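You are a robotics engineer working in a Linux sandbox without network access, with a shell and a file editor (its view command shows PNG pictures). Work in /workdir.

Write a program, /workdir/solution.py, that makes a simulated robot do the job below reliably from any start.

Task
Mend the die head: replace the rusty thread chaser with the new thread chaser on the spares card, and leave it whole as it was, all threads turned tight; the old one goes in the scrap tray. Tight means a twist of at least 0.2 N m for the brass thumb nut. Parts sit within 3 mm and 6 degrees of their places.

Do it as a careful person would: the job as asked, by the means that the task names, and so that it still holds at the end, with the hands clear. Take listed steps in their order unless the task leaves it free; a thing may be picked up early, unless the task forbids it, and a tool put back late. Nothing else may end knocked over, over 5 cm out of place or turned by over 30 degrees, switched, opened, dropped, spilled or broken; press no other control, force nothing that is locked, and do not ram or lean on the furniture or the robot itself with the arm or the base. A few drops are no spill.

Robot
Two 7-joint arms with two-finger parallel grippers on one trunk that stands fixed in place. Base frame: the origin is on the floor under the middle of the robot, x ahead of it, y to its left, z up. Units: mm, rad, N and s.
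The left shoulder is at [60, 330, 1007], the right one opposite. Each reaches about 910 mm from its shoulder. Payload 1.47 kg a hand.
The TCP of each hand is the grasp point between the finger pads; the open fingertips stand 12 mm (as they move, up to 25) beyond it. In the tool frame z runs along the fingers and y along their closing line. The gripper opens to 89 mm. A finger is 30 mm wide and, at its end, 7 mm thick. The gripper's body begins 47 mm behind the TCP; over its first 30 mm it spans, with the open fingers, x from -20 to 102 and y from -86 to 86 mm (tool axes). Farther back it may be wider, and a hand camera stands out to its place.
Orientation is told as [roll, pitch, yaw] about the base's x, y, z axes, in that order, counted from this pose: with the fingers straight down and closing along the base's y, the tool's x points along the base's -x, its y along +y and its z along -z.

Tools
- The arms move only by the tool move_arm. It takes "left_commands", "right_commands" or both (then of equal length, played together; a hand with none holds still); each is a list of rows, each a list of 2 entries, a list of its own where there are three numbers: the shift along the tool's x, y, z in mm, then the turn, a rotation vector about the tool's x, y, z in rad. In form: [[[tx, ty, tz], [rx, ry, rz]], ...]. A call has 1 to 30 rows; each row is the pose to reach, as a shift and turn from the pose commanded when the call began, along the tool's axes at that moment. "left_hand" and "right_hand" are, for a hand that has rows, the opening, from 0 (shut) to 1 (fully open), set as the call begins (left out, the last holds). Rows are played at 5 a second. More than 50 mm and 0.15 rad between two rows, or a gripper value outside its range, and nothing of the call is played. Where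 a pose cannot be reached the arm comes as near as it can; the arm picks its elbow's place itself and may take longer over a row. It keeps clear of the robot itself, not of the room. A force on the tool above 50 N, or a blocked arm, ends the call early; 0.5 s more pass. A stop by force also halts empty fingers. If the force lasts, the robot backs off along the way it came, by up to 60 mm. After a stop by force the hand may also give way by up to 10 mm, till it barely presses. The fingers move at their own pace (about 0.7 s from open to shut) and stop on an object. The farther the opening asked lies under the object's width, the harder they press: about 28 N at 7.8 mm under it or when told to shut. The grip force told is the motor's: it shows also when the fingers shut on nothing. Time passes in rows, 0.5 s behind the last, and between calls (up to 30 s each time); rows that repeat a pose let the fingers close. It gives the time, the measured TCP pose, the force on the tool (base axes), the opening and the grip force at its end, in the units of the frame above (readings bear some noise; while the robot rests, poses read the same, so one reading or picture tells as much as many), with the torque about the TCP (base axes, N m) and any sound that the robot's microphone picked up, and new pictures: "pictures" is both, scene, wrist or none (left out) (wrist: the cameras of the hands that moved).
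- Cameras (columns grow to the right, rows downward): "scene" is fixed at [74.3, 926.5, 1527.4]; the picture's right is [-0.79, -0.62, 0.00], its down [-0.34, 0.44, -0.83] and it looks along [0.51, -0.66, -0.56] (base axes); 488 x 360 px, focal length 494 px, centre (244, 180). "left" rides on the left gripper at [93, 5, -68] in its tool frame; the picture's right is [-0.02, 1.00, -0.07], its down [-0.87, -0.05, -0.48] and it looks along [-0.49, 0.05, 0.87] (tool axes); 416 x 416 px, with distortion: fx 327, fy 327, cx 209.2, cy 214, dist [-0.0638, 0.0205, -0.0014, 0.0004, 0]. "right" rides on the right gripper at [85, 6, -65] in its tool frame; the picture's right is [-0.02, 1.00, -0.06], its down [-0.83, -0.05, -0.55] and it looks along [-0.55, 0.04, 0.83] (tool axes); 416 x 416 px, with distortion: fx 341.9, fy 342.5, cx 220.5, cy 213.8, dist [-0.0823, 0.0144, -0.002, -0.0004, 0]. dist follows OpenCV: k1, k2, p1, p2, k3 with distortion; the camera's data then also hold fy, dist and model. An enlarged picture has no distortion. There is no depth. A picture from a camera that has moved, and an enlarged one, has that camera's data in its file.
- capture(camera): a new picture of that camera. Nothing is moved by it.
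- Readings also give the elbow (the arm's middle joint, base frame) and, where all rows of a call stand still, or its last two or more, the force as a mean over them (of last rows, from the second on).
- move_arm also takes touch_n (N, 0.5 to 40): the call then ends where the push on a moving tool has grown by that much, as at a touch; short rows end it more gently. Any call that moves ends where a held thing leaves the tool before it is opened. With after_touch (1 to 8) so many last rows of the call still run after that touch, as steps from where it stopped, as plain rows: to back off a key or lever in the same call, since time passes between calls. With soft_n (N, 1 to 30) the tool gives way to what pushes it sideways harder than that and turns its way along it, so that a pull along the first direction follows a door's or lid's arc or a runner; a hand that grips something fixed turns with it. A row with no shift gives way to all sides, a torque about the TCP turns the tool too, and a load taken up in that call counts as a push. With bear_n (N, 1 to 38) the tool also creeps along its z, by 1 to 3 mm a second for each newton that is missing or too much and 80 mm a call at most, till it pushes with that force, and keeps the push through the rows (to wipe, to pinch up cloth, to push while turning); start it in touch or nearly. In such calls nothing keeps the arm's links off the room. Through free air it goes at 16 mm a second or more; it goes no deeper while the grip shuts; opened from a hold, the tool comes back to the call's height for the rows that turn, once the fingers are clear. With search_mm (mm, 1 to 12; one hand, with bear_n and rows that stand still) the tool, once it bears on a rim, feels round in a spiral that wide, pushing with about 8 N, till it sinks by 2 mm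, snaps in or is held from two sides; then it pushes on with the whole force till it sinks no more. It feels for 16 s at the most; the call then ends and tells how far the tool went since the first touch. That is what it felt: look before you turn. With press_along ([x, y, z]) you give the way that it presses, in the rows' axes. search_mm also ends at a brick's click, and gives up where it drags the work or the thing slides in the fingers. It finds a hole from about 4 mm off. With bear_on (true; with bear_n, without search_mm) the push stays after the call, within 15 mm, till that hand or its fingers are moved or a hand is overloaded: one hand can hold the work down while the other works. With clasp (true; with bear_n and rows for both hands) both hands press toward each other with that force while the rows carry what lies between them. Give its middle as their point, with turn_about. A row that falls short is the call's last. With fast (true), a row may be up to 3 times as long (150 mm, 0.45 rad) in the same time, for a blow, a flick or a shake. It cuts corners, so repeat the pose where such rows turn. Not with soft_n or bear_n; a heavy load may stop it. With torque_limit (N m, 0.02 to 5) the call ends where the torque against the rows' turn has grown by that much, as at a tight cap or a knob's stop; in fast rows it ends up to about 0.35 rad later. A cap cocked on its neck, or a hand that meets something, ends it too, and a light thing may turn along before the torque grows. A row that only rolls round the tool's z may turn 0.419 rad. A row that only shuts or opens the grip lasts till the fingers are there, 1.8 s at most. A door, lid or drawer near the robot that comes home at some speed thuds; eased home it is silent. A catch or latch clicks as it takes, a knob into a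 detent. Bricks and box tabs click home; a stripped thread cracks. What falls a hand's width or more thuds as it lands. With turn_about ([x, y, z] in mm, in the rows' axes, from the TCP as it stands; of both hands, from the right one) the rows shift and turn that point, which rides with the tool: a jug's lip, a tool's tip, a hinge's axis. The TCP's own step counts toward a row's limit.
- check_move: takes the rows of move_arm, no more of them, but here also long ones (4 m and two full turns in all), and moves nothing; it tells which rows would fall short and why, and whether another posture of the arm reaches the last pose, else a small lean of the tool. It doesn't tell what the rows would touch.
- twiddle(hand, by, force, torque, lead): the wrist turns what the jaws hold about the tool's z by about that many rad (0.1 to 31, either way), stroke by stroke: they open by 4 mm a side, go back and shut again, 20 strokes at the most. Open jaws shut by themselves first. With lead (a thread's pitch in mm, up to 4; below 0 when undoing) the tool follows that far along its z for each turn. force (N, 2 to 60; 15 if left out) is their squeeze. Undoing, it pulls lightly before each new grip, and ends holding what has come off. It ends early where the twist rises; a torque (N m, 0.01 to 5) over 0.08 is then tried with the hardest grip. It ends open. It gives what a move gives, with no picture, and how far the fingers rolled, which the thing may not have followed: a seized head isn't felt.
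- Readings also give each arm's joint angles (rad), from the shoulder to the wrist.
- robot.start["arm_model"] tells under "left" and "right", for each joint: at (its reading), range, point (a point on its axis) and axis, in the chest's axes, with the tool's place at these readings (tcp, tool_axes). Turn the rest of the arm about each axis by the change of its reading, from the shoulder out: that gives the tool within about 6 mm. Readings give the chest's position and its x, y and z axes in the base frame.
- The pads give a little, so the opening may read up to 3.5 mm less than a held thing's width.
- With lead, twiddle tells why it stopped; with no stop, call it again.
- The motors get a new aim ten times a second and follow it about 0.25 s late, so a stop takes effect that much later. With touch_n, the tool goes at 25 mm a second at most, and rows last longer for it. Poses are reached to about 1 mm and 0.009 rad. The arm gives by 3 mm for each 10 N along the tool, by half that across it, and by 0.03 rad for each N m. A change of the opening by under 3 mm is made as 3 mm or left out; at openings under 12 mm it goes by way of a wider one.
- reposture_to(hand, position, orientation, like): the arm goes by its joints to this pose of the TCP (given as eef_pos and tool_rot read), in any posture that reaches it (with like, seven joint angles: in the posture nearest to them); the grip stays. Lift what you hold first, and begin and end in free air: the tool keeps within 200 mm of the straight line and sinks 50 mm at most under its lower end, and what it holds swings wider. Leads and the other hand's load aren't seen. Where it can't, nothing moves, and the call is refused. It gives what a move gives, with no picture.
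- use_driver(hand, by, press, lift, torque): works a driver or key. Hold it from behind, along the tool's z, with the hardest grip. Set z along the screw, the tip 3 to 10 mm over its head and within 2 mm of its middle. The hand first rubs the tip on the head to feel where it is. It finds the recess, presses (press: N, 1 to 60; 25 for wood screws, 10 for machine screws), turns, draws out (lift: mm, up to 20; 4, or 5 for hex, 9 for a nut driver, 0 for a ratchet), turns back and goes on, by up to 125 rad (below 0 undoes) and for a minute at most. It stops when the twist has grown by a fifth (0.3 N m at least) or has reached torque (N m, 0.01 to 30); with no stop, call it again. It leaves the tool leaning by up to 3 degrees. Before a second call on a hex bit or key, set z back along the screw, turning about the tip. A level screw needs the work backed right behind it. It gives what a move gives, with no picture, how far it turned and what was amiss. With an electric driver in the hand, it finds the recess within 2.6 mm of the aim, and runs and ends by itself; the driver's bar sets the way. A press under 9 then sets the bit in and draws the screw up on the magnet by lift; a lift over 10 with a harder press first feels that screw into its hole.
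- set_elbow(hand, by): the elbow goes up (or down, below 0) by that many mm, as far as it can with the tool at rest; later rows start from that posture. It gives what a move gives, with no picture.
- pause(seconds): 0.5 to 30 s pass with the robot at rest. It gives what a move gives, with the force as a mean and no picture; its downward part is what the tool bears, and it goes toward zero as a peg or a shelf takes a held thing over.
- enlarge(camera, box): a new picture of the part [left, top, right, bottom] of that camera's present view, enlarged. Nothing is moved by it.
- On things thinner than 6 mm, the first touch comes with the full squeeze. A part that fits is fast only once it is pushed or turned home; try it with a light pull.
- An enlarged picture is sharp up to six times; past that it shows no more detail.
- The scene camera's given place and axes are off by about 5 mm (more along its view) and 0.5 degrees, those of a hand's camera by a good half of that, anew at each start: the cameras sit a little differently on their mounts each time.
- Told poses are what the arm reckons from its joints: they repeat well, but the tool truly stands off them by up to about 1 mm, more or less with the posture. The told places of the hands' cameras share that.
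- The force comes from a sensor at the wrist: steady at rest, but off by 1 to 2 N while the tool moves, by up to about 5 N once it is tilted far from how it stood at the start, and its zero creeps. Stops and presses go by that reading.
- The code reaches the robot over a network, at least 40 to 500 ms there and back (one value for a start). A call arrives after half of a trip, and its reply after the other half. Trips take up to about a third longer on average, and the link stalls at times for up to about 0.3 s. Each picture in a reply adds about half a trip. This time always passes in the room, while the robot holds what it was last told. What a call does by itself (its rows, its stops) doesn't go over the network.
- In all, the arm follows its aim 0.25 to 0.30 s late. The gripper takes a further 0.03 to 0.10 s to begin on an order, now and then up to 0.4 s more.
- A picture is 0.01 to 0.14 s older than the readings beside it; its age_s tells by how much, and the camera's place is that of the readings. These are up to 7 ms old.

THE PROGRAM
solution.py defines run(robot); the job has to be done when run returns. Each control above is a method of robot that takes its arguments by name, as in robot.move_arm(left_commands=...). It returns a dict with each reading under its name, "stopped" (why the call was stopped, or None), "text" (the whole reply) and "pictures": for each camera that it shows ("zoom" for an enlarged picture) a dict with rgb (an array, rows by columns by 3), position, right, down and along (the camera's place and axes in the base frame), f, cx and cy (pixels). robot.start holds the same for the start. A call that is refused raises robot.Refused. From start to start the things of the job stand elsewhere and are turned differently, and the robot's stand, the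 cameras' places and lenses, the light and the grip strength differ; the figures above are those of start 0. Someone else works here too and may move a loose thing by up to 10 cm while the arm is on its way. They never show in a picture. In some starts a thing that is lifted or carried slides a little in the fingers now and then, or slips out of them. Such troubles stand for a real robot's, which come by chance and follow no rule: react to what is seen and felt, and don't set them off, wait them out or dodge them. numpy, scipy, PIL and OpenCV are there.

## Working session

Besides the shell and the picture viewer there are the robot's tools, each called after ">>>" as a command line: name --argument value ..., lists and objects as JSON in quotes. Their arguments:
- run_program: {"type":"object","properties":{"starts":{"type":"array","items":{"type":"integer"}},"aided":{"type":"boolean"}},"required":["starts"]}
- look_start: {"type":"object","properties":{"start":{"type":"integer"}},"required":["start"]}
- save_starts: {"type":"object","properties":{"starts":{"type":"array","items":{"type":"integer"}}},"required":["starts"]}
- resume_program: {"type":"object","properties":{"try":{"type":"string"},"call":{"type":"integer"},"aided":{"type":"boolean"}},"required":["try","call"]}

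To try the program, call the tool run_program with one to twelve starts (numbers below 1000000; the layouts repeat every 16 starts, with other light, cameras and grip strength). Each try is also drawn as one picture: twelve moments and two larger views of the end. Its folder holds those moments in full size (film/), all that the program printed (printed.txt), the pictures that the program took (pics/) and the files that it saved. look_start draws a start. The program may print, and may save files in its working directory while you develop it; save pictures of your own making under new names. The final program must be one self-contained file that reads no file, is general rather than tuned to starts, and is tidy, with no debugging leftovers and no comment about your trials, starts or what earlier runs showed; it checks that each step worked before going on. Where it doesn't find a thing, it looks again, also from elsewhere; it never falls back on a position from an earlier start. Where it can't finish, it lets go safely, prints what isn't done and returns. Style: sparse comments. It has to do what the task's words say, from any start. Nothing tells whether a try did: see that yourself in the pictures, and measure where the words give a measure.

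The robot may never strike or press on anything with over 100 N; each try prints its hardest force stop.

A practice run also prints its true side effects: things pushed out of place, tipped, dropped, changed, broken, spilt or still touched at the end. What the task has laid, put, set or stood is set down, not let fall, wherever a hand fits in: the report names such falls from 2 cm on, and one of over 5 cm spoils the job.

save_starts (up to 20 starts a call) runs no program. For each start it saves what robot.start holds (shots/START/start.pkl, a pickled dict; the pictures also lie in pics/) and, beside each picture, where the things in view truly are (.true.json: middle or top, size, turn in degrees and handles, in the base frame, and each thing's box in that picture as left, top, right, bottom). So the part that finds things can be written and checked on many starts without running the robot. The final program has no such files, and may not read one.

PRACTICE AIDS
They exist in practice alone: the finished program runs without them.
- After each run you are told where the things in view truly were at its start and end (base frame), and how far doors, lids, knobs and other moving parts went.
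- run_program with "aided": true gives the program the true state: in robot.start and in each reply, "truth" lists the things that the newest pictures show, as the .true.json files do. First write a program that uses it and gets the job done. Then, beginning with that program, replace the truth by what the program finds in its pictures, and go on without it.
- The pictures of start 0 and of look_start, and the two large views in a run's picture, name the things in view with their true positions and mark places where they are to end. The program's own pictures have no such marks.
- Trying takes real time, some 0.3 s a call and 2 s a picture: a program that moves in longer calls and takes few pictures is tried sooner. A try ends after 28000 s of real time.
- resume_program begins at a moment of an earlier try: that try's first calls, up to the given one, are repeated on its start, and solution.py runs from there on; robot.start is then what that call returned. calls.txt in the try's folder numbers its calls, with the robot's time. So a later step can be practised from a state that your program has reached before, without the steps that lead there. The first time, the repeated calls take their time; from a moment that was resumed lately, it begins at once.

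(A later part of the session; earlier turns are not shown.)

```bash
cd /workdir/dev; cat p4_scene.py
```

```text
# ---------------------------------------------------------------- the bench and what is on it

def doubt(xy, z, yaw=0.0, tilt=0.0, scale=0.0):
    return np.array([xy, xy, z, tilt, tilt, yaw, scale])


def peaks(values, grid, apart):
    """The places of the highest values, no two of them closer than `apart`."""
    values = np.array(values, float)
    while np.isfinite(values.max()):
        spot = grid.points[np.unravel_index(values.argmax(), values.shape)]
        values[length(grid.points - spot) < apart] = -np.inf
        yield spot


class Scene:
    """What is known of the bench and of the things on it."""

    def __init__(self):
        self.body, self.cover, self.nuts = make_body(), make_cover(), [make_nut(), make_nut()]
        self.chasers = [make_chaser("thread chaser") for _ in range(4)]
        self.spare = make_chaser("new thread chaser")
        self.parts = [self.cover, *self.nuts, *self.chasers, self.spare]
        self.mounted = self.parts[:-1]
        self.rusty = self.tray = self.leaflet = self.inland = None
        self.grid = Grid((700, 0), (250, 560), 2)
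        self.bare = np.zeros(self.grid.points.shape[:2], bool)

    @property
    def ground(self):
        return USUAL_BENCH_HEIGHT if self.body.pose is None else self.body.position[2]

    def bench_points(self):
        y = 0 if self.body.pose is None else self.body.position[1]
        return Grid((640, y), (85, 250), 6).at(self.ground)

    def others(self, *left_out):
        """The things whose places are known, but for these and their twins."""
        things = [thing for thing in (self.body, *self.parts, self.tray, self.leaflet) if thing and thing.pose is not None]
        return [thing for thing in things if not any(other and other.solids is thing.solids for other in left_out)]

    def nominal_seat(self, part):
        if part is self.cover:
            return pose((0, 0, COVER_SEAT))
        if part in self.nuts:
            return upright(0, 0, NUT_SEAT, np.pi * self.nuts.index(part)) @ pose((STUD_OFFSET, 0, 0))
        return upright(0, 0, POCKET_FLOOR, np.pi / 4 + np.pi / 2 * self.chasers.index(part)) @ pose((POCKET_OFFSET, 0, 0))

    def seat(self, part):
        seat = self.nominal_seat(part)
        return pose(self.body.world(seat[:3, 3]), self.body.axes @ seat[:3, :3])

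    def is_seated(self, part, raised=0.0):
        if part not in (self.cover, *self.nuts, *self.chasers):
            return False
        off = inverse(self.seat(part)) @ part.pose
        turned = tilt_of(off) if part in self.nuts else length(rotvec(off[:3, :3]))
        return length(off[:2, 3]) < 2.5 and -2.5 < off[2, 3] < 1.8 + raised and turned < 0.1

    def note(self, part):
        """Counts the part as mounted if it was seen in its seat or, for a nut, anywhere on its stud."""
        self.mounted = [other for other in self.mounted if other is not part] + [part] * bool(self.is_seated(part, 9 * (part in self.nuts)))

    def is_aside(self, part):
        """Whether the part stands upright on the bench, clear of the die head."""
        return tilt_of(part.pose) < 0.2 and part.heights.min() < self.ground + 8 and self.body.gap(part.world(part.corners)).min() > 0

    def is_scrapped(self, part):
        return bool(self.tray) and np.all(abs(self.tray.local(part.middle)) < self.tray.size / [2, 2, 1] - [8, 8, 2])

    def head(self):
        """The die head with what shows of the mounted parts, as one thing."""
        solids, marks = list(self.body.solids), list(self.body.marks)
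        for part in self.mounted:
            if part not in self.chasers or self.cover not in self.mounted:
                seat = self.nominal_seat(part)
                solids += [Prism(apply(seat, level(solid.outline, 0))[:, :2], solid.low + seat[2, 3], solid.high + seat[2, 3])
                           for solid in part.solids]
                marks += [apply(seat, mark) for mark in part.marks]
        head = Thing("die head", solids, marks, self.body.pose)
        head.scale = self.body.scale
        return head

    def set_head(self, head):
        self.body.pose = head.pose
        for thing in [self.body, *self.parts]:
            thing.scale = head.scale
        for part in self.mounted:
            part.pose = self.seat(part)

    def move_head(self, place):
        for part in self.mounted:
            part.pose = place @ inverse(self.body.pose) @ part.pose
        self.body.pose = place

    def clearance(self, T, opening, *left_out):
        points = apply(T, hand_points(opening))
        gaps = [points[:, 2].min() - self.ground]
        for thing in self.others(*left_out):
            near = points[length(points - thing.middle) < length(thing.size) / 2 + 15]
            gaps += [thing.gap(near).min()] if len(near) else []
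        return min(gaps)

    def relief(self, *left_out):
        """For each cell of the map, the height of the tallest thing on or close by it."""
        relief = np.full(self.bare.shape, self.ground + 6)
        solids = [thing.world(solid.corners) for thing in self.others(self.leaflet, *left_out) for solid in thing.solids]
        for corners in sorted(solids, key=lambda corners: corners[:, 2].max()):
            relief[self.grid.hull(corners)] = max(corners[:, 2].max(), self.ground + 6)
        return ndimage.maximum_filter(relief, 9)

    def room(self, part):
        """For each cell of the map, how far the nearest other thing or edge is."""
        room = self.grid.depth(self.bare)
        for thing in self.others(part, self.leaflet):
            room = np.minimum(room, self.grid.depth(~self.grid.hull(thing.world(thing.corners))) - (18 if thing is self.spare else 5))
        return room

    def free_spots(self, part):
        """Places on the bare bench for the part, the best first: roomy, close by and away from the edges."""
        room, points = self.room(part), self.grid.points
        if part is not self.cover and self.cover in self.mounted:
            for spot in self.free_spots(self.cover)[:1]:
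                room = np.minimum(room, length(points - spot[:2]) - COVER_RADIUS - 8)
        way = length(points - part.position[:2]) + length(points - self.body.position[:2])
        merit = np.minimum(room, part.radius + 18) + 0.4 * np.minimum(self.inland, 80) - 0.045 * way - 0.08 * np.maximum(points[..., 0] - 630, 0)
        merit[(room < part.radius * part.scale - 3) | (length(points - self.body.position[:2]) > 330)] = -np.inf
        return [np.r_[spot, self.ground] for spot in islice(peaks(merit, self.grid, 35), 8)]

    # ---- what the pictures tell

    def find_head(self, views):
        grid, known = Grid((680, 0), (200, 380), 2), self.body.pose is not None
        blue = disc_mean(colour_map(views, "blue", grid, self.ground + 55), grid, 44)
        spots, half, rises, yaws = islice(peaks(blue, grid, 60), 5), 30, np.arange(-36, 37, 3), np.arange(0, np.pi, 0.08)
        if known:
            spots, half, rises, yaws = [self.body.position], 120, [0], heading(self.body.pose) + np.arange(-0.72, 0.73, 0.08)
        heads = []
        for spot in spots:
            head = self.head()
            places = Grid(spot, half, 2).stacked(self.ground + head.centre[2] * head.scale + np.array(rises))
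            for _, head in sightings(head, views, [turn(z=yaw) for yaw in yaws], places, cell=2)[:1]:
                for reach in (6, 3):
                    fit(views, {head: doubt(8, 0.3, 0.1) if known else doubt(8, 12, 0.1, scale=0.04)}, reach=reach)
                heads.append((support(head, views), head))
            if heads and heads[-1][0] > 0.7:
                break
        proof, head = max(heads, key=lambda item: item[0], default=(0, None))
        if proof > 0.45:
            self.move_head(head.pose) if known else self.set_head(head)
        return proof > 0.45

    def track_head(self, views, pocket=None):
        """Corrects the die head's place; the rim of an empty pocket counts most."""
        body, screens = self.body.at(self.body.pose), self.others(self.body, self.leaflet)
        if pocket is not None:
            rim = apply(pocket, body.scale * loop(rectangle(-15.05, 15.05, -6.2, 6.2), BODY_TOP - POCKET_FLOOR))
            body.marks = body.marks + [body.local(rim)] * 3
        for reach in (4, 1.2):
            fit(views, {body: doubt(3, 0.7, 0.05)}, screens, reach)
        found = support(body, views, screens) > 0.5
        if found:
            self.move_head(body.pose)
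        return found

    def map_bench(self, views):
        bare = blend(views, [view.bare for view in views], self.grid.at(self.ground)) > 0.6
        patches, _ = ndimage.label(ndimage.binary_opening(bare, iterations=2))
        near = patches[np.all(abs(self.grid.points - self.body.position[:2]) < [55, 150], -1)]
        self.bare |= (patches > 0) & (np.bincount(near, minlength=patches.max() + 1)[patches] > 150)
        self.leaflet = self.leaflet or self.find_leaflet()
        self.inland = self.grid.depth(self.grid.hull(np.r_[self.grid.points[self.bare], [self.body.position[:2]]]))
        if self.leaflet:
            self.inland = np.minimum(self.inland, 1.5 * self.leaflet.gap(self.grid.at(self.ground)))
        self.tray = self.find_tray(views)

    def find_leaflet(self):
        """The longest straight border of the bare bench behind the die head is the leaflet's foot."""
        along, best = np.arange(-400, 400, 2.0), (40, None)
        for angle, distance in product(np.radians(np.arange(-25, 25.1, 0.7)), np.arange(56, 300, 2.0)):
            foot = upright(*self.body.position, angle) @ pose((distance, 0, 0))
            before, behind = (self.bare[self.grid.index(foot[:3, 3] + x * foot[:3, 0] + np.outer(along, foot[:3, 1]))] for x in (-3, 4))
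            if np.sum(before & ~behind) > best[0]:
                best = np.sum(before & ~behind), (foot, before, behind)
        if not best[1]:
            return None
        foot, before, behind = best[1]
        runs, _ = ndimage.label(ndimage.binary_closing(~behind, iterations=4))
        span = along[runs == np.bincount(runs[before & (runs > 0)]).argmax()]
        board = Prism(rectangle(-4, 200, span[0] - 4, span[-1] + 4), -20, 320)
        return Thing("leaflet", [board], place=foot @ pose(rotation=turn(y=0.35)))

    def find_tray(self, views):
        red = colour_map(views, "red", self.grid, self.ground + 18) > 0.4
        patches, count = ndimage.label(ndimage.binary_opening(ndimage.binary_fill_holes(ndimage.binary_closing(red, iterations=3)), iterations=4))
        if not count:
            return None
        cells = self.grid.points[patches == np.bincount(patches[patches > 0]).argmax()]
        centre, (x, y), angle = cv2.minAreaRect(np.float32(cells))
        return make_tray(x / 2, y / 2, upright(*centre, self.ground, np.radians(angle))) if min(x, y) > 65 else None

    def likely_places(self, part, views):
        """Where on the bench the part may lie, by pictures from high up."""
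        poses = (part.around(np.zeros(3), turn(z=yaw) @ stance) for stance in part.stances for yaw in np.arange(24) * np.pi / 12)
        rotations, screens, found = [twin.axes for twin in distinct(poses, 1, 0.1)], self.others(part, self.leaflet), []
        for tile in Grid((690, self.body.position[1]), (160, 360), 80).points.reshape(-1, 2):
            places = Grid(tile, 40, 1.4).stacked(self.ground + np.arange(6, 19, 2.5))
            places = places[self.inland[self.grid.index(places)] > 0]
            if len(places) > 500:
                found += sightings(part, views, rotations, places, screens, part.colour)[:1]
        twins = list(islice(distinct((twin for _, twin in sorted(found, key=lambda item: -item[0])), 30), 8))
        ranked = sorted(twins, key=lambda twin: -self.likeliest([twin], views, 0.0)[0])
        return [twin.middle for twin in ranked[:4]]

    def proof(self, part, views):
        """How well the pictures bear the part out; zero if the colour is wrong or another thing is in its place."""
        screens, core = self.others(part, self.leaflet), part.world(part.pinches[0][0][:3, 3])
        points = core + Grid((0, 0), 4, 2).at(0)
        clear = [view for view in views if not any(screen.hides(core, view.eye) for screen in screens)]
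        if not clear or part.heights.min() < self.ground - 3.5 or blend(clear, [view.looks(part.colour) for view in clear], points).mean() < 0.25:
            return 0.0
        return support(part, views, screens)

    def likeliest(self, twins, views, tilt):
        """Fits each guess of a part to the pictures; gives the best, as (proof, twin)."""
        for twin in twins:
            for reach in (4, 2) if tilt else (2.5,):
                fit(views, {twin: doubt(4, 4, 0.15, tilt)}, self.others(twin, self.leaflet), reach)
        return max(((self.proof(twin, views), twin) for twin in twins), key=lambda item: item[0], default=(0.0, None))

    def recognise(self, part, guess, views):
        """Fixes the part's pose from a guess that may be wrong by one of its likenesses."""
        proof, twin = self.likeliest([guess] + [part.at(guess.pose @ likeness) for likeness in part.likenesses], views, 0.1)
        if proof < 0.62:
            return False
        if part in self.nuts:
            twin = twin.around(twin.middle, turn(z=np.arctan2(twin.axes[1, 2], twin.axes[0, 2])) @ turn(y=tilt_of(twin.pose)))
        if part is self.cover and twin.axes[:, 0] @ part.axes[:, 0] < 0:
            twin = twin.around(twin.middle, twin.axes @ turn(z=np.pi))
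        if length(twin.askew) * part.radius < 2:
            _, twin = self.likeliest([twin.around(twin.middle, turn(*twin.askew) @ twin.axes)], views, 0.0)
        part.pose = twin.pose
        return True

    def discover(self, part, views, near):
        """Finds the part in close pictures of a place, however it lies there."""
        rotations, relief, guesses = list(tumbled(part)), self.relief(part), []

        def search(centre, half, heights, rotations):
            places = Grid(centre, half, 1.5).stacked(heights[heights > self.ground + 4])
            places = places[places[:, 2] < np.maximum(relief[self.grid.index(places)] + part.radius, places[0, 2] + 1)]
            return [twin for _, twin in sightings(part, views, rotations, places, self.others(part, self.leaflet), part.colour)]

        for rough in islice(distinct(search(near, 45, self.ground + np.arange(5.5, 85, 1.8), rotations[::5]), 20), 3):
            found = search(rough.middle, 13, rough.middle[2] + np.arange(-15, 16, 1.5), rotations)
            resting = (twin for twin in found if length(twin.askew) < 0.14)
            twins = dict.fromkeys([*islice(distinct(resting, 5, 0.3), 4), *islice(distinct(found, 5, 0.4), 7)])
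            guesses.append(self.likeliest(twins, views, 0.2))
            if guesses[-1][0] > 0.72:
                break
        proof, twin = max(guesses, key=lambda guess: guess[0], default=(0, None))
        return proof > 0.4 and self.recognise(part, twin, views)

    def track(self, part, views):
        """Corrects the part's place by a few millimetres, if the newest picture shows it there."""
        twin = part.at(part.pose)
        for reach in (4, 1.5):
            fit(views, {twin: doubt(3, 0.4, 0.08)}, self.others(part, self.leaflet), reach)
        found = support(twin, views[-1:], self.others(part, self.leaflet)) > 0.55
        if found:
            part.pose = twin.pose
        return found
```

```bash
cd /workdir/dev; cat p5_hands.py
```

```text
# ---------------------------------------------------------------- moving and looking

class Mover:
    """Brings one arm at a time over the bench, and finds things with its camera."""

    def __init__(self, robot):
        self.robot, self.scene = robot, Scene()
        self.arms = [Arm(robot, "left"), Arm(robot, "right")]
        self.held = self.in_hand = None
        self.variety, self.chance = 0.0, np.random.default_rng(0)  # so that a second try differs from the first

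    def above(self, T):
        return shifted(T, UP * max(self.scene.ground + TRAVEL_HEIGHT - T[2, 3], 0))

    def behind(self, T):
        """A pose at travelling height from which the camera sees what lies at T."""
        return self.above(T @ pose((0, 0, -60)))

    def strain(self, arm, T, opening, *touched):
        """How awkward it is to work at this pose; infinite if it cannot be done."""
        spare = min(arm.spare_reach(T), arm.spare_reach(self.above(T)))
        if spare < 0:
            return np.inf
        gap = self.scene.clearance(T, opening, self.held, *touched)
        if gap < 0.5:
            return np.inf
        tilt, yaw = arm.split(T)
        strain = 4 * length(tilt) + 0.25 * abs(arm.sign * yaw - 0.4) + 1.5 * np.exp(-spare / 40) + np.exp(-gap / 4)
        return strain + 0.3 * (arm is not self.arm) + self.variety * self.chance.random()

    def move(self, path, opening=None, **options):
        stop = self.arm.follow(path, opening, **options)
        self.check_hold()
        if stop:
            raise Trouble(f"the {self.arm.side} arm was stopped on its way ({stop})")
        if path and length(self.arm.pose[:3, 3] - path[-1][:3, 3]) > 6:
            raise Trouble(f"the {self.arm.side} arm fell short")

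    def check_hold(self):
        if self.held:
            self.held.pose = self.arm.pose @ self.in_hand
            if self.arm.opening < 6:
                part, self.held = self.held, None
                raise Trouble(f"the {part.name} slipped out of the fingers")

    def skim(self, path):
        """Sets each pose of a path just so high that the hand and its load clear what stands on the bench."""
        scene, part = self.scene, self.held
        load = np.concatenate([part.corners * part.scale * [k, k, 1] for k in (1, 0.75, 0.5, 0.25)])
        points = np.r_[hand_points(self.arm.opening), apply(self.in_hand, load)]
        relief = np.maximum(scene.relief(part), scene.ground + 18) + 12
        clouds = [apply(T, points) for T in path]
        heights = np.array([T[2, 3] + (relief[scene.grid.index(cloud)] - cloud[:, 2]).max() for T, cloud in zip(path, clouds)])
        apart = abs(np.subtract.outer(np.arange(len(path)), np.arange(len(path))))
        heights = (heights - 16 * np.maximum(apart - 1, 0)).max(1)
        return [shifted(T, UP * (height - T[2, 3])) for T, height in zip(path, heights)]

    def travel(self, arm, T, opening=None):
        """Up, then across to T, by a detour toward the robot if the straight way is not free. A load is kept low."""
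        if arm is not self.arm:
            self.retire()
            self.arm = arm
        start = self.above(arm.aim)
        for back in (0, 30, 60, 100, 160, 0):
            corners = [start, *(shifted(P, [-back, 0, 0.3 * back]) for P in (start, T) if back), T]
            path = [start] + [P for a, b in zip(corners, corners[1:]) for P in arm.line(a, b, 14 if self.held else 45)]
            path = self.skim(path) if self.held else path
            if all(self.scene.clearance(P, arm.opening, self.held) > 0 and arm.spare_reach(P, rolled=False) > -3 for P in path[1:-1]):
                break
        if abs(path[0][2, 3] - arm.aim[2, 3]) > 1:
            self.move(arm.line(arm.aim, path[0], 16))
        arm.lift_elbow()
        self.move(path[1:] + path[-1:], opening)

    def retire(self):
        if length(self.arm.aim[:3, 3] - self.arm.rest[:3, 3]) > 10:
            try:
                self.travel(self.arm, self.arm.rest)
            except Trouble:
                if self.arm.pose[2, 3] < self.scene.ground + TRAVEL_HEIGHT - 10:
                    raise
            self.arm.unwind()

    def look(self, at=None, half=0.0):
        """A picture of the whole view, or of what lies within `half` mm of a point."""
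        arm, lens = self.arm, self.arm.lens
        size = np.array(lens["rgb"].shape[1::-1])
        box = np.r_[0, 0, size]
        if at is not None:
            p = apply(inverse(arm.pose @ arm.bracket), at)
            reach = min(lens["f"] * half / p[2], size.min() / 2)
            centre = np.clip(lens["f"] * p[:2] / p[2] + [lens["cx"], lens["cy"]], reach, size - reach)
            box = np.r_[centre - reach, centre + reach]
        picture = self.robot.enlarge(camera=arm.side, box=[int(round(value)) for value in box])["pictures"]["zoom"]
        return View(picture, arm, self.scene.bench_points(), self.held and self.held.at(arm.pose @ self.in_hand))

    def face(self, at, back, swing, arms, opening):
        """Aims a camera at a point that lies `back` mm beyond the TCP, with the wrist swung outward by about `swing`."""
        options = []
        for arm, extra, lean in product(arms, (0, 0.4, -0.4, -0.8), np.arange(0, 0.8, 0.1)):
            bearing = np.arctan2(*(at - arm.shoulder)[1::-1])
            axes = turn(lean * np.sin(bearing), -lean * np.cos(bearing)) @ hand_axes(bearing + arm.sign * (swing + extra))
            T = pose(at - axes @ [88 - 0.5 * (back + 67), 0, back], axes)
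            options.append((self.strain(arm, T, FULL_OPENING) + abs(extra), arm, T))
        strain, arm, T = min(options, key=lambda option: option[0])
        if np.isfinite(strain):
            self.travel(arm, T, opening)
        return np.isfinite(strain)

    def look_round(self, at, back, half, swings=(0.0, 1.1, 2.2), openings=(80, 80, 80)):
        """Pictures of a place from several sides."""
        views = []
        for swing, opening in zip(swings, openings):
            if self.face(at, back, swing, [self.arm] if views else self.arms, opening):
                views.append(self.look(at, half))
        return views

    def look_at_head(self, **options):
        views = self.look_round(self.scene.body.world([0, 0, 48]), 90, **options)
        if not views:
            raise Trouble("no camera can be brought to the die head")
        return views

    def sweep(self, places, openings=(80, 14, 50)):
        """Pictures from high over the bench's front edge, at these values of y."""
        views = []
        for arm in sorted(self.arms, key=lambda arm: arm is not self.arm):
            for y, opening in zip(sorted(places, key=lambda y: -arm.sign * y)[:len(places) // 2], openings):
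                self.travel(arm, pose((570 if arm.sign * y > -20 else 520, y, 995), hand_axes(0.0)), opening)
                views.append(self.look())
        return views

    def calibrate(self, views):
        for arm, reach in product(self.arms, (8, 2)):
            fit([view for view in views if view.arm is arm], {}, reach=reach, calibrate=True)

    def survey(self):
        views = self.sweep(np.clip(self.scene.body.position[1], -140, 140) + np.array([-270, -160, -55, 55, 160, 270]))
        self.scene.map_bench(views)
        return views

    def find_head(self):
        for places in ((-170, -50, 50, 170), (-330, -220, -110, 110, 220, 330)):
            views = self.sweep(places)
            self.calibrate(views)
            if self.scene.find_head(views):
                return
        raise Missing("the die head was not found")

    def measure_head(self):
        """Close pictures from three sides give the head's scale, the bench's height and the nuts' heights."""
        scene, head = self.scene, self.scene.head()
        views = self.look_at_head(half=150, openings=(80, 55, 30))
        for reach in (5, 1.5):
            fit(views, {head: doubt(4, 5, 0.05, scale=0.03)}, reach=reach, calibrate=True)
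        if support(head, views) < 0.55:
            raise Trouble("the die head does not look as expected")
        scene.set_head(head)
        fit(views, {scene.cover: doubt(1, 0.2), **dict.fromkeys(scene.nuts, doubt(0.5, 2))}, [scene.body], reach=2)

    def check_head(self):
        """Close pictures of the die head, which is looked for anew if it has been moved."""
        for _ in range(2):
            views = self.look_at_head(half=80, swings=(0.2, 1.5))
            if self.scene.track_head(views):
                return views
            self.find_head()
        raise Trouble("the die head cannot be made out")

    def locate(self, part, overview=None):
        """Looks closely where the part was last, then wherever on the bench it seems to be, then on the die head."""
        scene = self.scene

        def places(overview):
            if part.pose is not None:
                yield part.middle
            yield from scene.likely_places(part, overview or self.survey())
            if part.pose is not None:
                yield scene.body.position

        for swings, overview in (((0.0, 1.1, 2.2), overview), ((2.6, 1.6, 0.5), None)):
            for place in places(overview):
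                at = np.r_[place[:2], (scene.relief(part)[scene.grid.index(place)] + scene.ground) / 2 + 10]
                views = self.look_round(at, 125, part.radius + 48, swings)
                if len(views) > 1 and scene.discover(part, views, at):
                    return scene.note(part)
        raise Missing(f"the {part.name} was not found")


# ---------------------------------------------------------------- handling

class Plan(NamedTuple):
    arm: Arm
    grasp: Grasp
    goal: np.ndarray


class Handler(Mover):
    """Picks parts up and sets them down."""

    def __init__(self, robot):
        super().__init__(robot)
        self.grasp = None

    def picks(self, part, grasps, arms=None):
        """The grasps that can be made where the part lies, as (strain, arm, grasp), the easiest first."""
        options = [(self.strain(arm, part.pose @ grasp.tool, grasp.opening, part), arm, grasp) for arm, grasp in product(arms or self.arms, grasps)]
        return sorted((option for option in options if np.isfinite(option[0])), key=lambda option: option[0])

    def plan(self, part, grasps, goals, arms=None, suits=lambda twin: True):
        """The easiest way to take the part to one of the goals, or None."""
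        least, best, suited = np.inf, None, {}
        for picking, arm, grasp in self.picks(part, grasps, arms):
            if picking + 0.5 > least:
                break
            strains = [picking + self.strain(arm, goal @ grasp.tool, grasp.opening, part) for goal in goals]
            for index in np.argsort(strains):
                if strains[index] < least and index not in suited:
                    suited[index] = suits(part.at(goals[index]))
                if strains[index] < least and suited[index]:
                    least, best = strains[index], Plan(arm, grasp, goals[index])
        return best

    def way_out(self, part, T):
        """The shift along the pads that takes the fingers at T up and clear of the part."""
        along = UP - T[2, 1] * T[:3, 1]
        return along / along[2] * (part.heights.max() - apply(T, finger_points(self.grasp.opening))[:, 2].min() + 8)

    def reach_for(self, part, arm, grasp):
        """Brings the open fingers round the part, looking twice on the way down."""
        self.travel(arm, self.behind(part.pose @ grasp.tool), grasp.opening + 12)
        self.grasp, views = grasp, [self.look(part.middle, part.radius + 25)]
        if not self.scene.track(part, views):
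            raise Trouble(f"the {part.name} is not where it was")
        out = self.way_out(part, part.pose @ grasp.tool)
        near = shifted(part.pose @ grasp.tool, out)
        self.move(arm.line(arm.aim, self.above(near)) + arm.line(self.above(near), near, 15) + [near], grasp.opening)
        views.append(self.look(part.middle, part.radius + 15))
        if not self.scene.track(part, views):
            raise Trouble(f"the {part.name} is no longer under the hand")
        if arm.settle(shifted(part.pose @ grasp.tool, out), 1.0) or arm.settle(part.pose @ grasp.tool, 0.8):
            raise Trouble(f"the fingers met something beside the {part.name}")

    def shut_on(self, part):
        self.arm.grip(0)
        if abs(self.arm.opening - self.grasp.width) > 3.5:
            raise Trouble(f"the fingers missed the {part.name}")

    def take(self, part):
        """Notes how the gripped part sits in the hand; the jaws have centred and squared it."""
        view, tool = self.look(part.middle, part.radius + 12), self.grasp.tool
        off = (inverse(view.tool) @ part.pose @ tool)[:3, 3] * [1, 0, 1]
        part.pose = view.tool @ pose(off) @ inverse(tool)
        spread = np.array([1.2, 0, 0.3, 0, 0, 0.04 * (part is self.scene.cover), 0])
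        fit([view], {part: spread}, self.scene.others(part, self.scene.leaflet), reach=2, frame=view.tool[:3, :3])
        self.held, self.in_hand = part, inverse(view.tool) @ part.pose
        if part in self.scene.mounted:
            self.scene.mounted.remove(part)

    def pick(self, part, plan):
        arm = plan.arm
        self.reach_for(part, arm, plan.grasp)
        self.shut_on(part)
        self.take(part)
        self.move(arm.line(arm.aim, shifted(arm.aim, 18 * UP), 4), touch_n=25)

    def check_slide(self):
        """Looks at the held part and notes how it now sits, should it have slid."""
        part = self.held
        view = self.look(part.middle, part.radius + 14)
        part.pose = view.tool @ self.in_hand
        spread = np.array([1.5, 0, 3, 0, 0.06, 0.02 * (part is self.scene.cover), 0])
        twins = [part.at(shifted(part.pose, -way * UP)) for way in (0, 3, 6)]
        for twin in twins:
            fit([view], {twin: spread}, reach=3, frame=view.tool[:3, :3])
        proofs = [support(part, [view]) + 0.05] + [support(twin, [view]) for twin in twins]
        if max(proofs) < 0.45:
            raise Trouble(f"the {part.name} does not sit in the fingers as it should")
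        part.pose = [part, *twins][np.argmax(proofs)].pose
        self.in_hand = inverse(view.tool) @ part.pose

    def carry(self, goal):
        """Takes the held part to above the goal."""
        self.travel(self.arm, self.above(goal @ inverse(self.in_hand)))

    def release(self, part):
        arm = self.arm
        arm.grip(self.grasp.opening)
        self.held = None
        self.move(arm.line(arm.aim, shifted(arm.aim, self.way_out(part, arm.aim)), 5), touch_n=15)

    def set_down(self, goal, tolerance=3.5):
        """Lowers the held part to the goal and lets go if it comes to rest at that height."""
        arm, part, T = self.arm, self.held, goal @ inverse(self.in_hand)
        self.move(arm.line(arm.aim, shifted(T, 28 * UP), 12))
        touched = arm.touch_down(28)
        self.check_hold()
        if not touched or abs(arm.pose[2, 3] - T[2, 3]) > tolerance:
            return False
        part.pose = pose(part.position, goal[:3, :3])
        self.release(part)
        return True

    def check_standing(self, part):
        self.travel(self.arm, self.behind(self.arm.aim), self.grasp.opening + 12)
        if not self.scene.track(part, [self.look(part.middle, part.radius + 25)]):
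            raise Trouble(f"the {part.name} did not stay as it was set down")

    def park(self):
        """Sets the held part down on a free spot of the bench."""
        arm, part, tolerance = self.arm, self.held, 3.5

        def effort(goal):
            T = goal @ inverse(self.in_hand)
            return self.strain(arm, shifted(T, 2 * UP), self.grasp.opening) + 0.4 * length(rotvec((inverse(arm.aim) @ T)[:3, :3]))

        for spot in self.scene.free_spots(part):
            goal = min(part.placements(spot, self.grasp.stance), key=effort)
            if np.isfinite(effort(goal)):
                self.carry(goal)
                try:
                    self.check_slide()
                except Trouble:
                    tolerance += 10
                if self.set_down(goal, tolerance):
                    return self.check_standing(part)
                tolerance += 4
        raise Trouble(f"there is no place to put the {part.name} down")

    def can_right(self, part):
        better = (stance for stance in part.stances if tilt_of(stance) < tilt_of(part.pose) - 0.1)
        return any(self.picks(part, part.grasps(stance)) for stance in better)

    def restand(self, part, route):
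        """Moves the part to a free spot, as near to upright as one grasp allows, and so that it can go on from there."""
        stances = [stance for stance in part.stances if tilt_of(stance) < tilt_of(part.stance) + 0.1]
        spots = self.scene.free_spots(part)
        for stance in stances:
            grasps = part.grasps(stance)
            for spot in spots:
                plan = self.plan(part, grasps, part.placements(spot, stance), suits=lambda twin: bool(route(twin) or self.can_right(twin)))
                if plan:
                    self.pick(part, plan)
                    self.carry(plan.goal)
                    self.check_slide()
                    if not self.set_down(plan.goal):
                        raise Trouble(f"something is in the way of the {part.name}")
                    return self.check_standing(part)
        raise Trouble(f"neither hand can grip the {part.name} as it lies")

    def fetch(self, part, route):
        """Picks the part up by the plan that `route` gives for it; as long as there is none, it is stood elsewhere."""
        for _ in range(4):
            plan = route(part)
            if plan:
                self.pick(part, plan)
                return plan.goal
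            self.restand(part, route)
            self.retire()
        raise Trouble(f"no grasp takes the {part.name} to its place")

    def offer(self, part, rim):
        """Lines the held part up over its seat, its foot just above the height `rim`; gives the way down to the seat."""
        scene, arm = self.scene, self.arm
        self.carry(scene.seat(part))
        views, depth = [], rim * part.scale - (scene.seat(part)[2, 3] - scene.ground)
        for gap in (10, 4):
            views.append(self.look())
            self.check_slide()
            if not scene.track_head(views, scene.seat(part) if part in scene.chasers else None):
                raise Trouble("the die head is not where it was")
            T = shifted(scene.seat(part) @ inverse(self.in_hand), (depth + gap) * UP)
            self.move(arm.line(arm.aim, T, 8) + [T])
        stop = arm.settle(T)
        self.check_hold()
        if stop:
            raise Trouble(f"the {part.name} met something above its seat")
        return depth + gap
```

```bash
cd /workdir/dev; cat p6_job.py debug.py build.sh
```

```text
# ---------------------------------------------------------------- the job

class Repair(Handler):

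    def attempt(self, step, part=None):
        """Runs a step until it works; after a mishap the hand is freed and the part is found anew."""
        for mishaps in range(9):
            self.variety = 0.3 * mishaps
            try:
                if mishaps:
                    self.free_hand()
                self.retire()
                if mishaps and part:
                    self.check_head()
                    self.locate(part)
                return step(part) if part else step()
            except Missing:
                raise
            except (Trouble, self.robot.Refused) as trouble:
                print(f"mishap: {trouble}")
        raise Trouble("too many mishaps")

    def free_hand(self):
        arm = self.arm
        arm.play(STILL * 3)
        arm.aim = arm.pose
        self.check_hold()
        if self.held:
            self.park()
        elif arm.reading("grip_force") > 5 and arm.opening > 2:
            arm.grip(arm.opening + 6)

    def plan_strokes(self, nut):
        """The arm, its lean and the widest range of yaw through which it can turn the nut on its stud."""
        seat, best = upright(*self.scene.seat(nut)[:3, 3]), (-np.inf,)
        for arm, lean in product(self.arms, (0, 0.1, 0.2, 0.3)):
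            yaws = arm.sign * np.arange(-1.0, 3.2, 0.1)
            strains = np.array([self.strain(arm, seat @ grasp.tool, grasp.opening, nut) for grasp in (nut.grasp(yaw, lean) for yaw in yaws)])
            runs, count = ndimage.label(np.isfinite(strains))
            for run in range(1, count + 1):
                chosen = np.flatnonzero(runs == run)[:29]
                merit = 2 * np.log(len(chosen)) - strains[chosen].mean()
                if len(chosen) > 6 and merit > best[0]:
                    best = merit, arm, lean, *sorted(yaws[chosen[[0, -1]]])
        if len(best) == 1:
            raise Trouble("neither hand can turn the thumb nut")
        return best[1:]

    def rolls(self, nut, by, lead=0.0, step=0.4):
        """The tool's path for a turn about the nut's axis that rises by `lead` mm a turn."""
        start, axis = self.arm.aim, nut.position
        upright_tool = length(start[:2, 2]) < 0.03
        angles = np.linspace(0, by, int(np.ceil(abs(by) / min(step, 0.4 if upright_tool else 0.14))) + 1)
        if upright_tool:
            path = [start @ pose(rotation=turn(z=-angle)) for angle in angles]
        else:
            path = [upright(*axis, angle) @ shifted(start, -axis) for angle in angles]
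        return [shifted(T, UP * lead * angle / (2 * np.pi)) for T, angle in zip(path, angles)]

    def is_free(self, nut):
        """Pulls lightly at the gripped nut, and goes back."""
        arm, start = self.arm, self.arm.aim
        height = arm.pose[2, 3]
        arm.shift(3 * UP, 1.5)
        free = arm.pose[2, 3] - height > 2.0
        arm.go(start, 1.5)
        return free

    def regrip(self, nut, yaw, lean):
        """Lets go of the nut and comes round to this yaw; the side force that ends shows where the nut's axis is."""
        arm = self.arm
        force = arm.reading("force")
        arm.grip(self.grasp.opening)
        force = (force - arm.reading("force")) * [1, 1, 0]
        nut.pose = shifted(nut.pose, np.clip(0.06 * force, -0.6, 0.6))
        self.grasp = nut.grasp(yaw, lean)
        T = nut.pose @ self.grasp.tool
        self.move(self.rolls(nut, yaw - arm.split(arm.aim)[1]) + [T, T])
        self.shut_on(nut)

    def unscrew(self, nut):
        arm, lean, first, last = self.plan_strokes(nut)
        nut.pose = upright(*nut.position)
        self.reach_for(nut, arm, nut.grasp(first, lean))
        self.shut_on(nut)
        for _ in range(int(12 * 2 * np.pi / (last - first))):
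            self.move(self.rolls(nut, last - first, PITCH))
            nut.pose = shifted(nut.pose, UP * PITCH * (last - first) / (2 * np.pi))
            if self.scene.body.local(nut.position)[2] > STUD_TOP - 3.5 and self.is_free(nut):
                start = arm.aim
                if not arm.shift(8 * UP, 2, touch_n=8):
                    nut.pose = upright(*nut.position + 8 * UP, last - first)
                    return self.take(nut)
                arm.go(start, 2)
            self.regrip(nut, first, lean)
        raise Trouble("the thumb nut does not come off")

    def remove(self, part):
        """Takes a nut or the cover off and stands it on the bench."""
        scene = self.scene
        if part in scene.nuts and part in scene.mounted:
            self.unscrew(part)
            self.park()
        for _ in range(4):
            if scene.is_aside(part):
                return
            self.retire()
            self.restand(part, scene.is_aside)
        raise Trouble(f"the {part.name} does not come to stand")

    def find_rusty(self):
        scene, views = self.scene, self.check_head()
        fit(views, dict.fromkeys(scene.chasers, doubt(0.5, 0.2, 0.02)), [scene.body], reach=1.5)
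        warmth = []
        for chaser in scene.chasers:
            top = chaser.world(Grid((0, 0), (10, 3), 1).at(CHASER_HEIGHT))
            warmth.append(np.median(blend(views, [view.tint[..., 0] - view.tint[..., 1] for view in views], top)))
        if max(warmth) < sorted(warmth)[-2] + 0.2:
            raise Trouble("none of the thread chasers looks rusty")
        rusty = scene.rusty = scene.chasers[np.argmax(warmth)]
        rusty.name, rusty.colour = "rusty thread chaser", "rust"

    def scrap(self, rusty):
        scene = self.scene
        if not scene.tray:
            self.survey()
        if not scene.tray:
            raise Trouble("the scrap tray was not found")
        if scene.is_scrapped(rusty):
            return
        floor = scene.tray.world([0, 0, TRAY_FLOOR])
        goal = self.fetch(rusty, lambda twin: self.plan(twin, twin.grasps(twin.stance), twin.placements(floor, twin.stance)))
        self.carry(goal)
        view = self.look()
        red, seen = view.read(np.float32(view.looks("red")), floor + Grid((0, 0), 22, 2).at(0))
        if red[seen].sum() < 0.8 * max(seen.sum(), 1):
            scene.tray = None
            raise Trouble("the scrap tray is not where it was")
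        self.check_slide()
        if not self.set_down(goal, 7):
            raise Trouble("the rusty thread chaser did not reach the tray's floor")

    def check_seated(self, part):
        scene, views = self.scene, self.check_head()
        if not scene.recognise(part, part.at(part.pose), views) or not scene.is_seated(part):
            raise Trouble(f"the {part.name} does not sit right")

    def insert(self, part):
        """Puts the new chaser into its pocket, or the cover over the studs."""
        scene = self.scene
        if part in scene.mounted:
            return
        self.fetch(part, lambda twin: self.plan(twin, twin.usual_grasps(), [scene.seat(part)]))
        arm = self.arm
        for _ in range(3):
            depth = self.offer(part, STUD_TOP if part is scene.cover else BODY_TOP)
            bottom = arm.aim[2, 3] - depth
            for push in (4, 9):
                if arm.pose[2, 3] > bottom + 2:
                    arm.follow([shifted(arm.aim, -way * UP) for way in np.arange(1, arm.aim[2, 3] - bottom + 4)], touch_n=push)
                    self.check_hold()
            if arm.pose[2, 3] > bottom + depth - 6.5:
                found = arm.play(STILL * 5, bear_n=8, search_mm=2.5)
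                self.check_hold()
                if not found:
                    arm.shift(20 * UP, 4)
                    arm.aim = arm.pose
            if arm.pose[2, 3] < bottom + 3:
                part.pose = scene.seat(part)
                scene.note(part)
                self.release(part)
                return self.check_seated(part)
        raise Trouble(f"the {part.name} does not go home")

    def fit_nut(self, nut):
        scene = self.scene
        if nut in scene.mounted and not scene.is_seated(nut):
            self.remove(nut)
        arm, lean, last, first = self.plan_strokes(nut)
        if nut in scene.mounted:
            nut.pose = upright(*nut.position)
            self.reach_for(nut, arm, nut.grasp(first, lean))
        else:
            self.fetch(nut, lambda twin: self.plan(twin, twin.usual_grasps([lean]), twin.placements(scene.seat(nut)[:3, 3], turn()), [arm]))
            self.in_hand = self.in_hand @ upright(0, 0, 0, arm.split(scene.seat(nut) @ inverse(self.in_hand))[1] - first)
            self.offer(nut, STUD_TOP)
            touched = arm.touch_down(4)
            self.check_hold()
            if not touched:
                raise Trouble("the thumb nut missed its stud")
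            nut.pose, self.held = upright(*scene.seat(nut)[:2, 3], nut.position[2]), None
            scene.mounted.append(nut)
            arm.shift(-1.5 * UP)
            self.run_down(nut, lean, first, last)
        self.tighten(nut, lean, first, last)
        self.check_seated(nut)

    def run_down(self, nut, lean, first, last):
        arm, lowest, caught = self.arm, self.scene.seat(nut)[2, 3], False
        for stroke in range(int(11 * 2 * np.pi / (first - last))):
            lead = PITCH * (nut.position[2] > lowest + 0.3)
            if arm.follow(self.rolls(nut, last - first, lead), torque_limit=0.15):
                return
            nut.pose = shifted(nut.pose, UP * lead * (last - first) / (2 * np.pi))
            caught = caught or not self.is_free(nut)
            if not caught and stroke * (first - last) > 12:
                break
            self.regrip(nut, first, lean)
        raise Trouble("the thumb nut does not run down its thread")

    def tighten(self, nut, lean, first, last):
        """Turns the seated nut on in small steps until the twist is well over what is asked."""
        arm, twist = self.arm, 0.0
        for _ in range(3):
            self.regrip(nut, first, lean)
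            zero, twists = arm.reading("moment")[2], []
            for _ in range(min(int((first - last) / 0.08), 16)):
                self.move(self.rolls(nut, -0.08, step=0.04))
                twists.append(arm.reading("moment")[2] - zero)
                if twists[-1] > 1.6 * TIGHT:
                    break
            twist = max(twists)
            if twist > 1.2 * TIGHT:
                break
        self.release(nut)
        if twist < 1.2 * TIGHT:
            raise Trouble("the thumb nut does not come tight")

    def take_stock(self):
        """Finds the die head, the tray and the new chaser."""
        self.scene = Scene()
        self.find_head()
        views = self.survey()
        self.calibrate(views)
        self.measure_head()
        self.locate(self.scene.spare, views)

    def mend(self):
        """Does the job, and yields after each of its stages."""
        for arm in self.arms:
            arm.unwind()
        self.attempt(self.take_stock)
        scene = self.scene
        for part in (*scene.nuts, scene.cover):
            self.attempt(self.remove, part)
        yield
        self.attempt(self.find_rusty)
        self.attempt(self.scrap, scene.rusty)
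        yield
        scene.chasers[scene.chasers.index(scene.rusty)] = scene.spare
        for step, part in zip((self.insert, self.insert, self.fit_nut, self.fit_nut), (scene.spare, scene.cover, *scene.nuts)):
            self.attempt(step, part)
            yield

    def stand_down(self):
        """Puts down what is still held, at worst right where it is, and takes the hand away."""
        try:
            self.free_hand()
        except (Trouble, self.robot.Refused):
            if self.held:
                self.arm.touch_down(self.held.heights.min() - self.scene.ground)
                self.release(self.held)
        self.retire()


def run(robot):
    repair = Repair(robot)
    to_do = ["open the die head", "scrap the rusty thread chaser", "put in the new thread chaser", "put the cover back",
             "screw on the first thumb nut", "screw on the second thumb nut"]
    try:
        for _ in repair.mend():
            del to_do[0]
        print("done: the die head is mended")
    except (Trouble, robot.Refused) as trouble:
        print(f"stopped, as {trouble}; not done: {', '.join(to_do)}")
    try:
        repair.stand_down()
    except (Trouble, robot.Refused) as trouble:
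        print(f"the hand is not clear: {trouble}")


# ================= development logging =================
import pickle as _pk, time as _t, traceback as _tb
_log = open("log.txt", "w"); _depth = [0]; _views = []; _job = [None]
np.set_printoptions(precision=2, suppress=True, linewidth=220)
def _say(*a): print("  " * _depth[0], *a, file=_log, flush=True)
def _s(x):
    if isinstance(x, Thing): return x.name + ("" if x.pose is None else f"@{_s(x.pose)}")
    if isinstance(x, Arm): return x.side
    if isinstance(x, Grasp): return f"G{_s(x.tool)}w{x.width:.1f}"
    if isinstance(x, View): return f"v{x.n}"
    if isinstance(x, np.ndarray) and x.shape == (4, 4):
        return f"[{x[0,3]:.1f} {x[1,3]:.1f} {x[2,3]:.1f} y{np.degrees(heading(x if x[2,2]>0 else -x)):.1f} t{np.degrees(tilt_of(x)):.1f}]"
    if isinstance(x, (list, tuple)): return "(" + ",".join(_s(i) for i in x[:5]) + ")" if len(x) < 7 else f"({len(x)})"
    if isinstance(x, dict): return _s(list(x))
    if isinstance(x, (float, np.floating)): return f"{x:.2f}"
    return "" if callable(x) else str(x)[:60]
def _wrap(cls, name):
    f = getattr(cls, name)
    def g(self, *a, **k):
        _say(">", name, *map(_s, a)); _depth[0] += 1; t0 = _t.process_time()
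        try: r = f(self, *a, **k)
        except Exception as e:
            _say("!!", name, repr(e)[:200]); raise
        finally: _depth[0] -= 1
        if r is not None or _t.process_time() - t0 > 2: _say("<", name, _s(r), f"cpu {_t.process_time()-t0:.1f}")
        return r
    setattr(cls, name, g)
for _c in (Mover, Handler, Repair):
    for _n, _f in list(vars(_c).items()):
        if type(_f).__name__ == "function" and _n not in "__init__ above behind skim way_out picks can_right plan face mend strain move look rolls travel check_hold shut_on regrip is_free".split(): _wrap(_c, _n)
for _n in "discover recognise likely_places track_head".split(): _wrap(Scene, _n)
_play = Arm.play
def _p(self, rows, opening=None, **o):
    r = _play(self, rows, opening, **o)
    _say(f"{self.reply['time_s']:.0f}", self.side[0], len(rows), _s(self.pose), "e", (self.pose - self.aim)[:3, 3].round(1), "F", self.reading("force"), "M", self.reading("moment")[2], "w", self.opening, "j", self.reading("joint angles")[:3].round(1), o or "", (r or "")[11:75], "SHORT" * ("out of reach" in self.reply["text"]),
         *[f"{k}={str(v)[:80]}" for k, v in self.reply.items() if "sound" in k or "hear" in k])
    if "out of reach" in self.reply["text"] or "search_mm" in o: _say([l for l in self.reply["text"].split("\n") if not l.startswith(("left_", "right_", "chest", "time"))], self.reading("joint angles"))
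    return r
Arm.play = _p
_look = Mover.look
def _l(self, *a, **k):
    v = _look(self, *a, **k); v.n = len(_views); _job[0] = self
    sc = self.scene
    _views.append(dict(rgb=cv2.imencode(".png", v.rgb.astype(np.uint8))[1], told=v.told, f=v.f, centre=v.centre, side=v.arm.side, bracket=v.arm.bracket, mount=v.arm.mount, w=v.arm.opening, bench=v.bench[0, 0],
                       poses=[t.pose for t in [sc.body] + sc.parts], scale=sc.body.scale, held=sc.parts.index(self.held) if self.held else None, in_hand=getattr(self, "in_hand", None)))
    _say("look", v.n); return v
Mover.look = _l
_support = support
def support(thing, views, screens=()):
    r = _support(thing, views, screens); _say("support", _s(thing), f"s{thing.scale:.3f}", _s(views), f"{r:.2f}"); return r
_run = run
def run(robot):
    try: _run(robot)
    except Exception: print(_tb.format_exc()[-1500:])
    _pk.dump(_views, open("views.pkl", "wb"))
    j = _job[0]
    if j and j.scene.bare is not None: cv2.imwrite("bare.png", j.scene.bare[::-1, ::-1].astype(np.uint8) * 255)
    _say("cpu", _t.process_time())
#!/bin/bash
cd /workdir; cat dev/p[0-9]_*.py > solution.py; [ "$1" = final ] || cat dev/debug.py >> solution.py; python3 -m py_compile solution.py && wc -l solution.py
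```

```bash
cd /workdir/runs/022_start7; ls; cat printed.txt | cut -c1-200 | head -30; grep -n -E '^\s{0,4}(>|!!)' log.txt | cut -c1-170 | head -90
```

```text
bare.png
calls.txt
film
film.png
log.txt
pics
printed.txt
solution.py
views.pkl
mishap: the right arm fell short
mishap: the right arm fell short
mishap: the thumb nut slipped out of the fingers
mishap: the fingers met something beside the thumb nut
mishap: the fingers met something beside the thumb nut
mishap: the fingers met something beside the thumb nut
mishap: the fingers met something beside the thumb nut
mishap: the fingers met something beside the thumb nut
mishap: the fingers met something beside the thumb nut
stopped, as too many mishaps; not done: open the die head, scrap the rusty thread chaser, put in the new thread chaser, put the cover back, screw on the first thumb nut, screw on the second thumb nut
1: > attempt 
2:   > retire
3:   > take_stock
180: > attempt  thumb nut@[642.8 -1.0 792.3 y102.3 t0.0]
181:   > retire
183:   > remove thumb nut@[642.8 -1.0 792.3 y102.3 t0.0]
286: > attempt  thumb nut@[659.5 -77.0 790.5 y-77.7 t0.0]
287:   > retire
289:   > remove thumb nut@[659.5 -77.0 790.5 y-77.7 t0.0]
353:   > free_hand
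355:   > retire
358:   > check_head
371:   > locate thumb nut@[660.3 -77.6 796.0 y1.3 t0.0]
399:   > remove thumb nut@[659.0 -77.1 795.2 y154.8 t0.0]
450:   > free_hand
452:   > retire
455:   > check_head
468:   > locate thumb nut@[659.0 -79.0 798.1 y0.9 t0.0]
496:   > remove thumb nut@[660.4 -77.4 797.7 y145.4 t0.0]
540:   > free_hand
542:   > retire
545:   > check_head
558:   > locate thumb nut@[616.8 -113.0 794.5 y147.2 t1.1]
576:   > remove thumb nut@[626.4 -160.8 764.0 y10.7 t164.9]
594:   > free_hand
596:   > retire
599:   > check_head
612:   > locate thumb nut@[626.3 -161.4 763.5 y14.1 t164.9]
630:   > remove thumb nut@[627.2 -161.0 763.8 y11.7 t165.3]
649:   > free_hand
651:   > retire
654:   > check_head
667:   > locate thumb nut@[626.8 -161.3 763.6 y13.9 t165.3]
687:   > remove thumb nut@[627.8 -160.7 763.8 y11.2 t165.5]
707:   > free_hand
709:   > retire
712:   > check_head
725:   > locate thumb nut@[627.2 -160.4 763.3 y15.2 t165.5]
743:   > remove thumb nut@[628.0 -160.7 763.5 y11.8 t165.5]
762:   > free_hand
764:   > retire
767:   > check_head
780:   > locate thumb nut@[627.1 -160.7 763.4 y15.3 t165.5]
797:   > remove thumb nut@[628.1 -160.7 763.7 y11.3 t165.4]
818:   > free_hand
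820:   > retire
823:   > check_head
836:   > locate thumb nut@[627.6 -160.5 763.3 y15.1 t165.4]
855:   > remove thumb nut@[628.7 -160.6 763.8 y13.0 t165.4]
876:   !! attempt Trouble('too many mishaps')
877: > stand_down
878:   > free_hand
880:   > retire
```

```bash
cd /workdir/dev; cat lib.py show.py ed.py
```

```text
import sys,glob,os
sys.path.insert(0,'/workdir/dev')
for f in sorted(glob.glob('/workdir/dev/p[0-9]_*.py')):
    exec(compile(open(f).read(),f,'exec'))
from data import load
from mont import mont
np.set_printoptions(precision=2,suppress=True,linewidth=200)
class FakeArm:
    def __init__(s,side): s.side=side; s.mount=np.zeros(6)
def views_of(d):
    arms={s:FakeArm(s) for s in('left','right')}
    out=[]
    for n,a in arms.items():
        st=d['start']; T=pose(st[n+'_eef_pos'],Rotation.from_euler('xyz',st[n+'_tool_rot']).as_matrix()@FINGERS_DOWN)
        a.bracket=inverse(T)@camera_pose(st['pictures'][n])
    for s in d['shots']:
        a=arms[s['side']]; a.pose=s['T']; a.opening=s['w']
        v=View(s['pic'],a,Grid((640,truth(d,'die head body')[0]['centre'][1]),(85,250),6).at(740)); v.tag=s['tag']; v.w=s['w']; v.T=s['T']; out.append(v)
    return arms,out
def draw(v,things,screens=None,z=2,box=None,gamma=0.6):
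    im=(255*(v.rgb/255.)**gamma).astype(np.uint8)[:,:,::-1]
    im=cv2.resize(im,None,fx=z,fy=z,interpolation=cv2.INTER_CUBIC)
    for t in things:
        sc=[] if t is v.fingers else [*[x for x in things if x is not v.fingers],v.fingers] if screens is None else screens
        m,n,w,s=v.measure(t,sc,0.8)
        for p,ww,ss in zip(v.project(m),w,s):
            c=(0,255,0) if abs(ww)<0.35 and ss>0.3 else (0,0,255)
            cv2.circle(im,tuple(int(x) for x in np.round(((p+0.5)*z-0.5)*16)),12,c,-1,cv2.LINE_AA,4)
    if box is not None: im=im[box[1]*z:box[3]*z,box[0]*z:box[2]*z]
    return im

def truth(d,name,low=False):
    ts=[t for t in d['things'] if t['name']==name]
    if low: ts=sorted(ts,key=lambda t:t['foot_top_z'][0])[:1]
    return ts
def tpose(t): return upright(t['centre'][0],t['centre'][1],t['foot_top_z'][0],np.radians(t['yaw']))

import pickle
def ready(k):
    M=pickle.load(open('/workdir/dev/mounts.pkl','rb'))
    d=load(k); arms,V=views_of(d)
    for n,a in arms.items():
        a.mount=M[k][n]
    return d,arms,V,M[k]['s']/1.003
_cache={}
def recorded(run,n):
    if run not in _cache: _cache.clear(); _cache[run]=pickle.load(open(f'/workdir/runs/{run}/views.pkl','rb'))
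    r=_cache[run][n]; a=FakeArm(r['side']); a.bracket,a.mount,a.opening=r['bracket'],r['mount'],r['w']
    T=r['told']; p=dict(rgb=cv2.imdecode(r['rgb'],1),position=T[:3,3],right=T[:3,0],down=T[:3,1],along=T[:3,2],f=r['f'],cx=r['centre'][0]+.5,cy=r['centre'][1]+.5)
    sc=Scene()
    for t,P in zip([sc.body]+sc.parts,r['poses']): t.pose=P; t.scale=r['scale']
    v=View(p,a,sc.bench_points()); v.scene=sc; v.held=None if r['held'] is None else sc.parts[r['held']]; v.in_hand=r['in_hand']; v.n=n
    if v.held: v.held.pose=v.tool@v.in_hand
    return v
from lib import *
# show.py cols zoom run:n,n,n ...   (suffix r = raw)
ims=[]
for a in sys.argv[3:]:
    run,ns=a.split(':')
    for n in ns.split(','):
        v=recorded(run,int(n.rstrip('r'))); im=draw(v,[] if n.endswith('r') else v.scene.others()+[v.fingers],z=2,gamma=0.75)
        cv2.putText(im,f'{run}:{n}',(5,28),0,1,(0,255,255),2); ims.append(im)
mont(ims,'/workdir/pics/m.png',int(sys.argv[1]),float(sys.argv[2])/2)
def sub(f,a,b,n=1):
    p='/workdir/dev/'+f; s=open(p).read(); assert s.count(a)>=1,(f,a); assert n!=1 or s.count(a)==1,(f,a,s.count(a)); open(p,'w').write(s.replace(a,b))
def between(f,a,b,new):
    p='/workdir/dev/'+f; s=open(p).read(); i=s.index(a); j=s.index(b,i+1) if b else len(s); open(p,'w').write(s[:i]+new+s[j:])
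```

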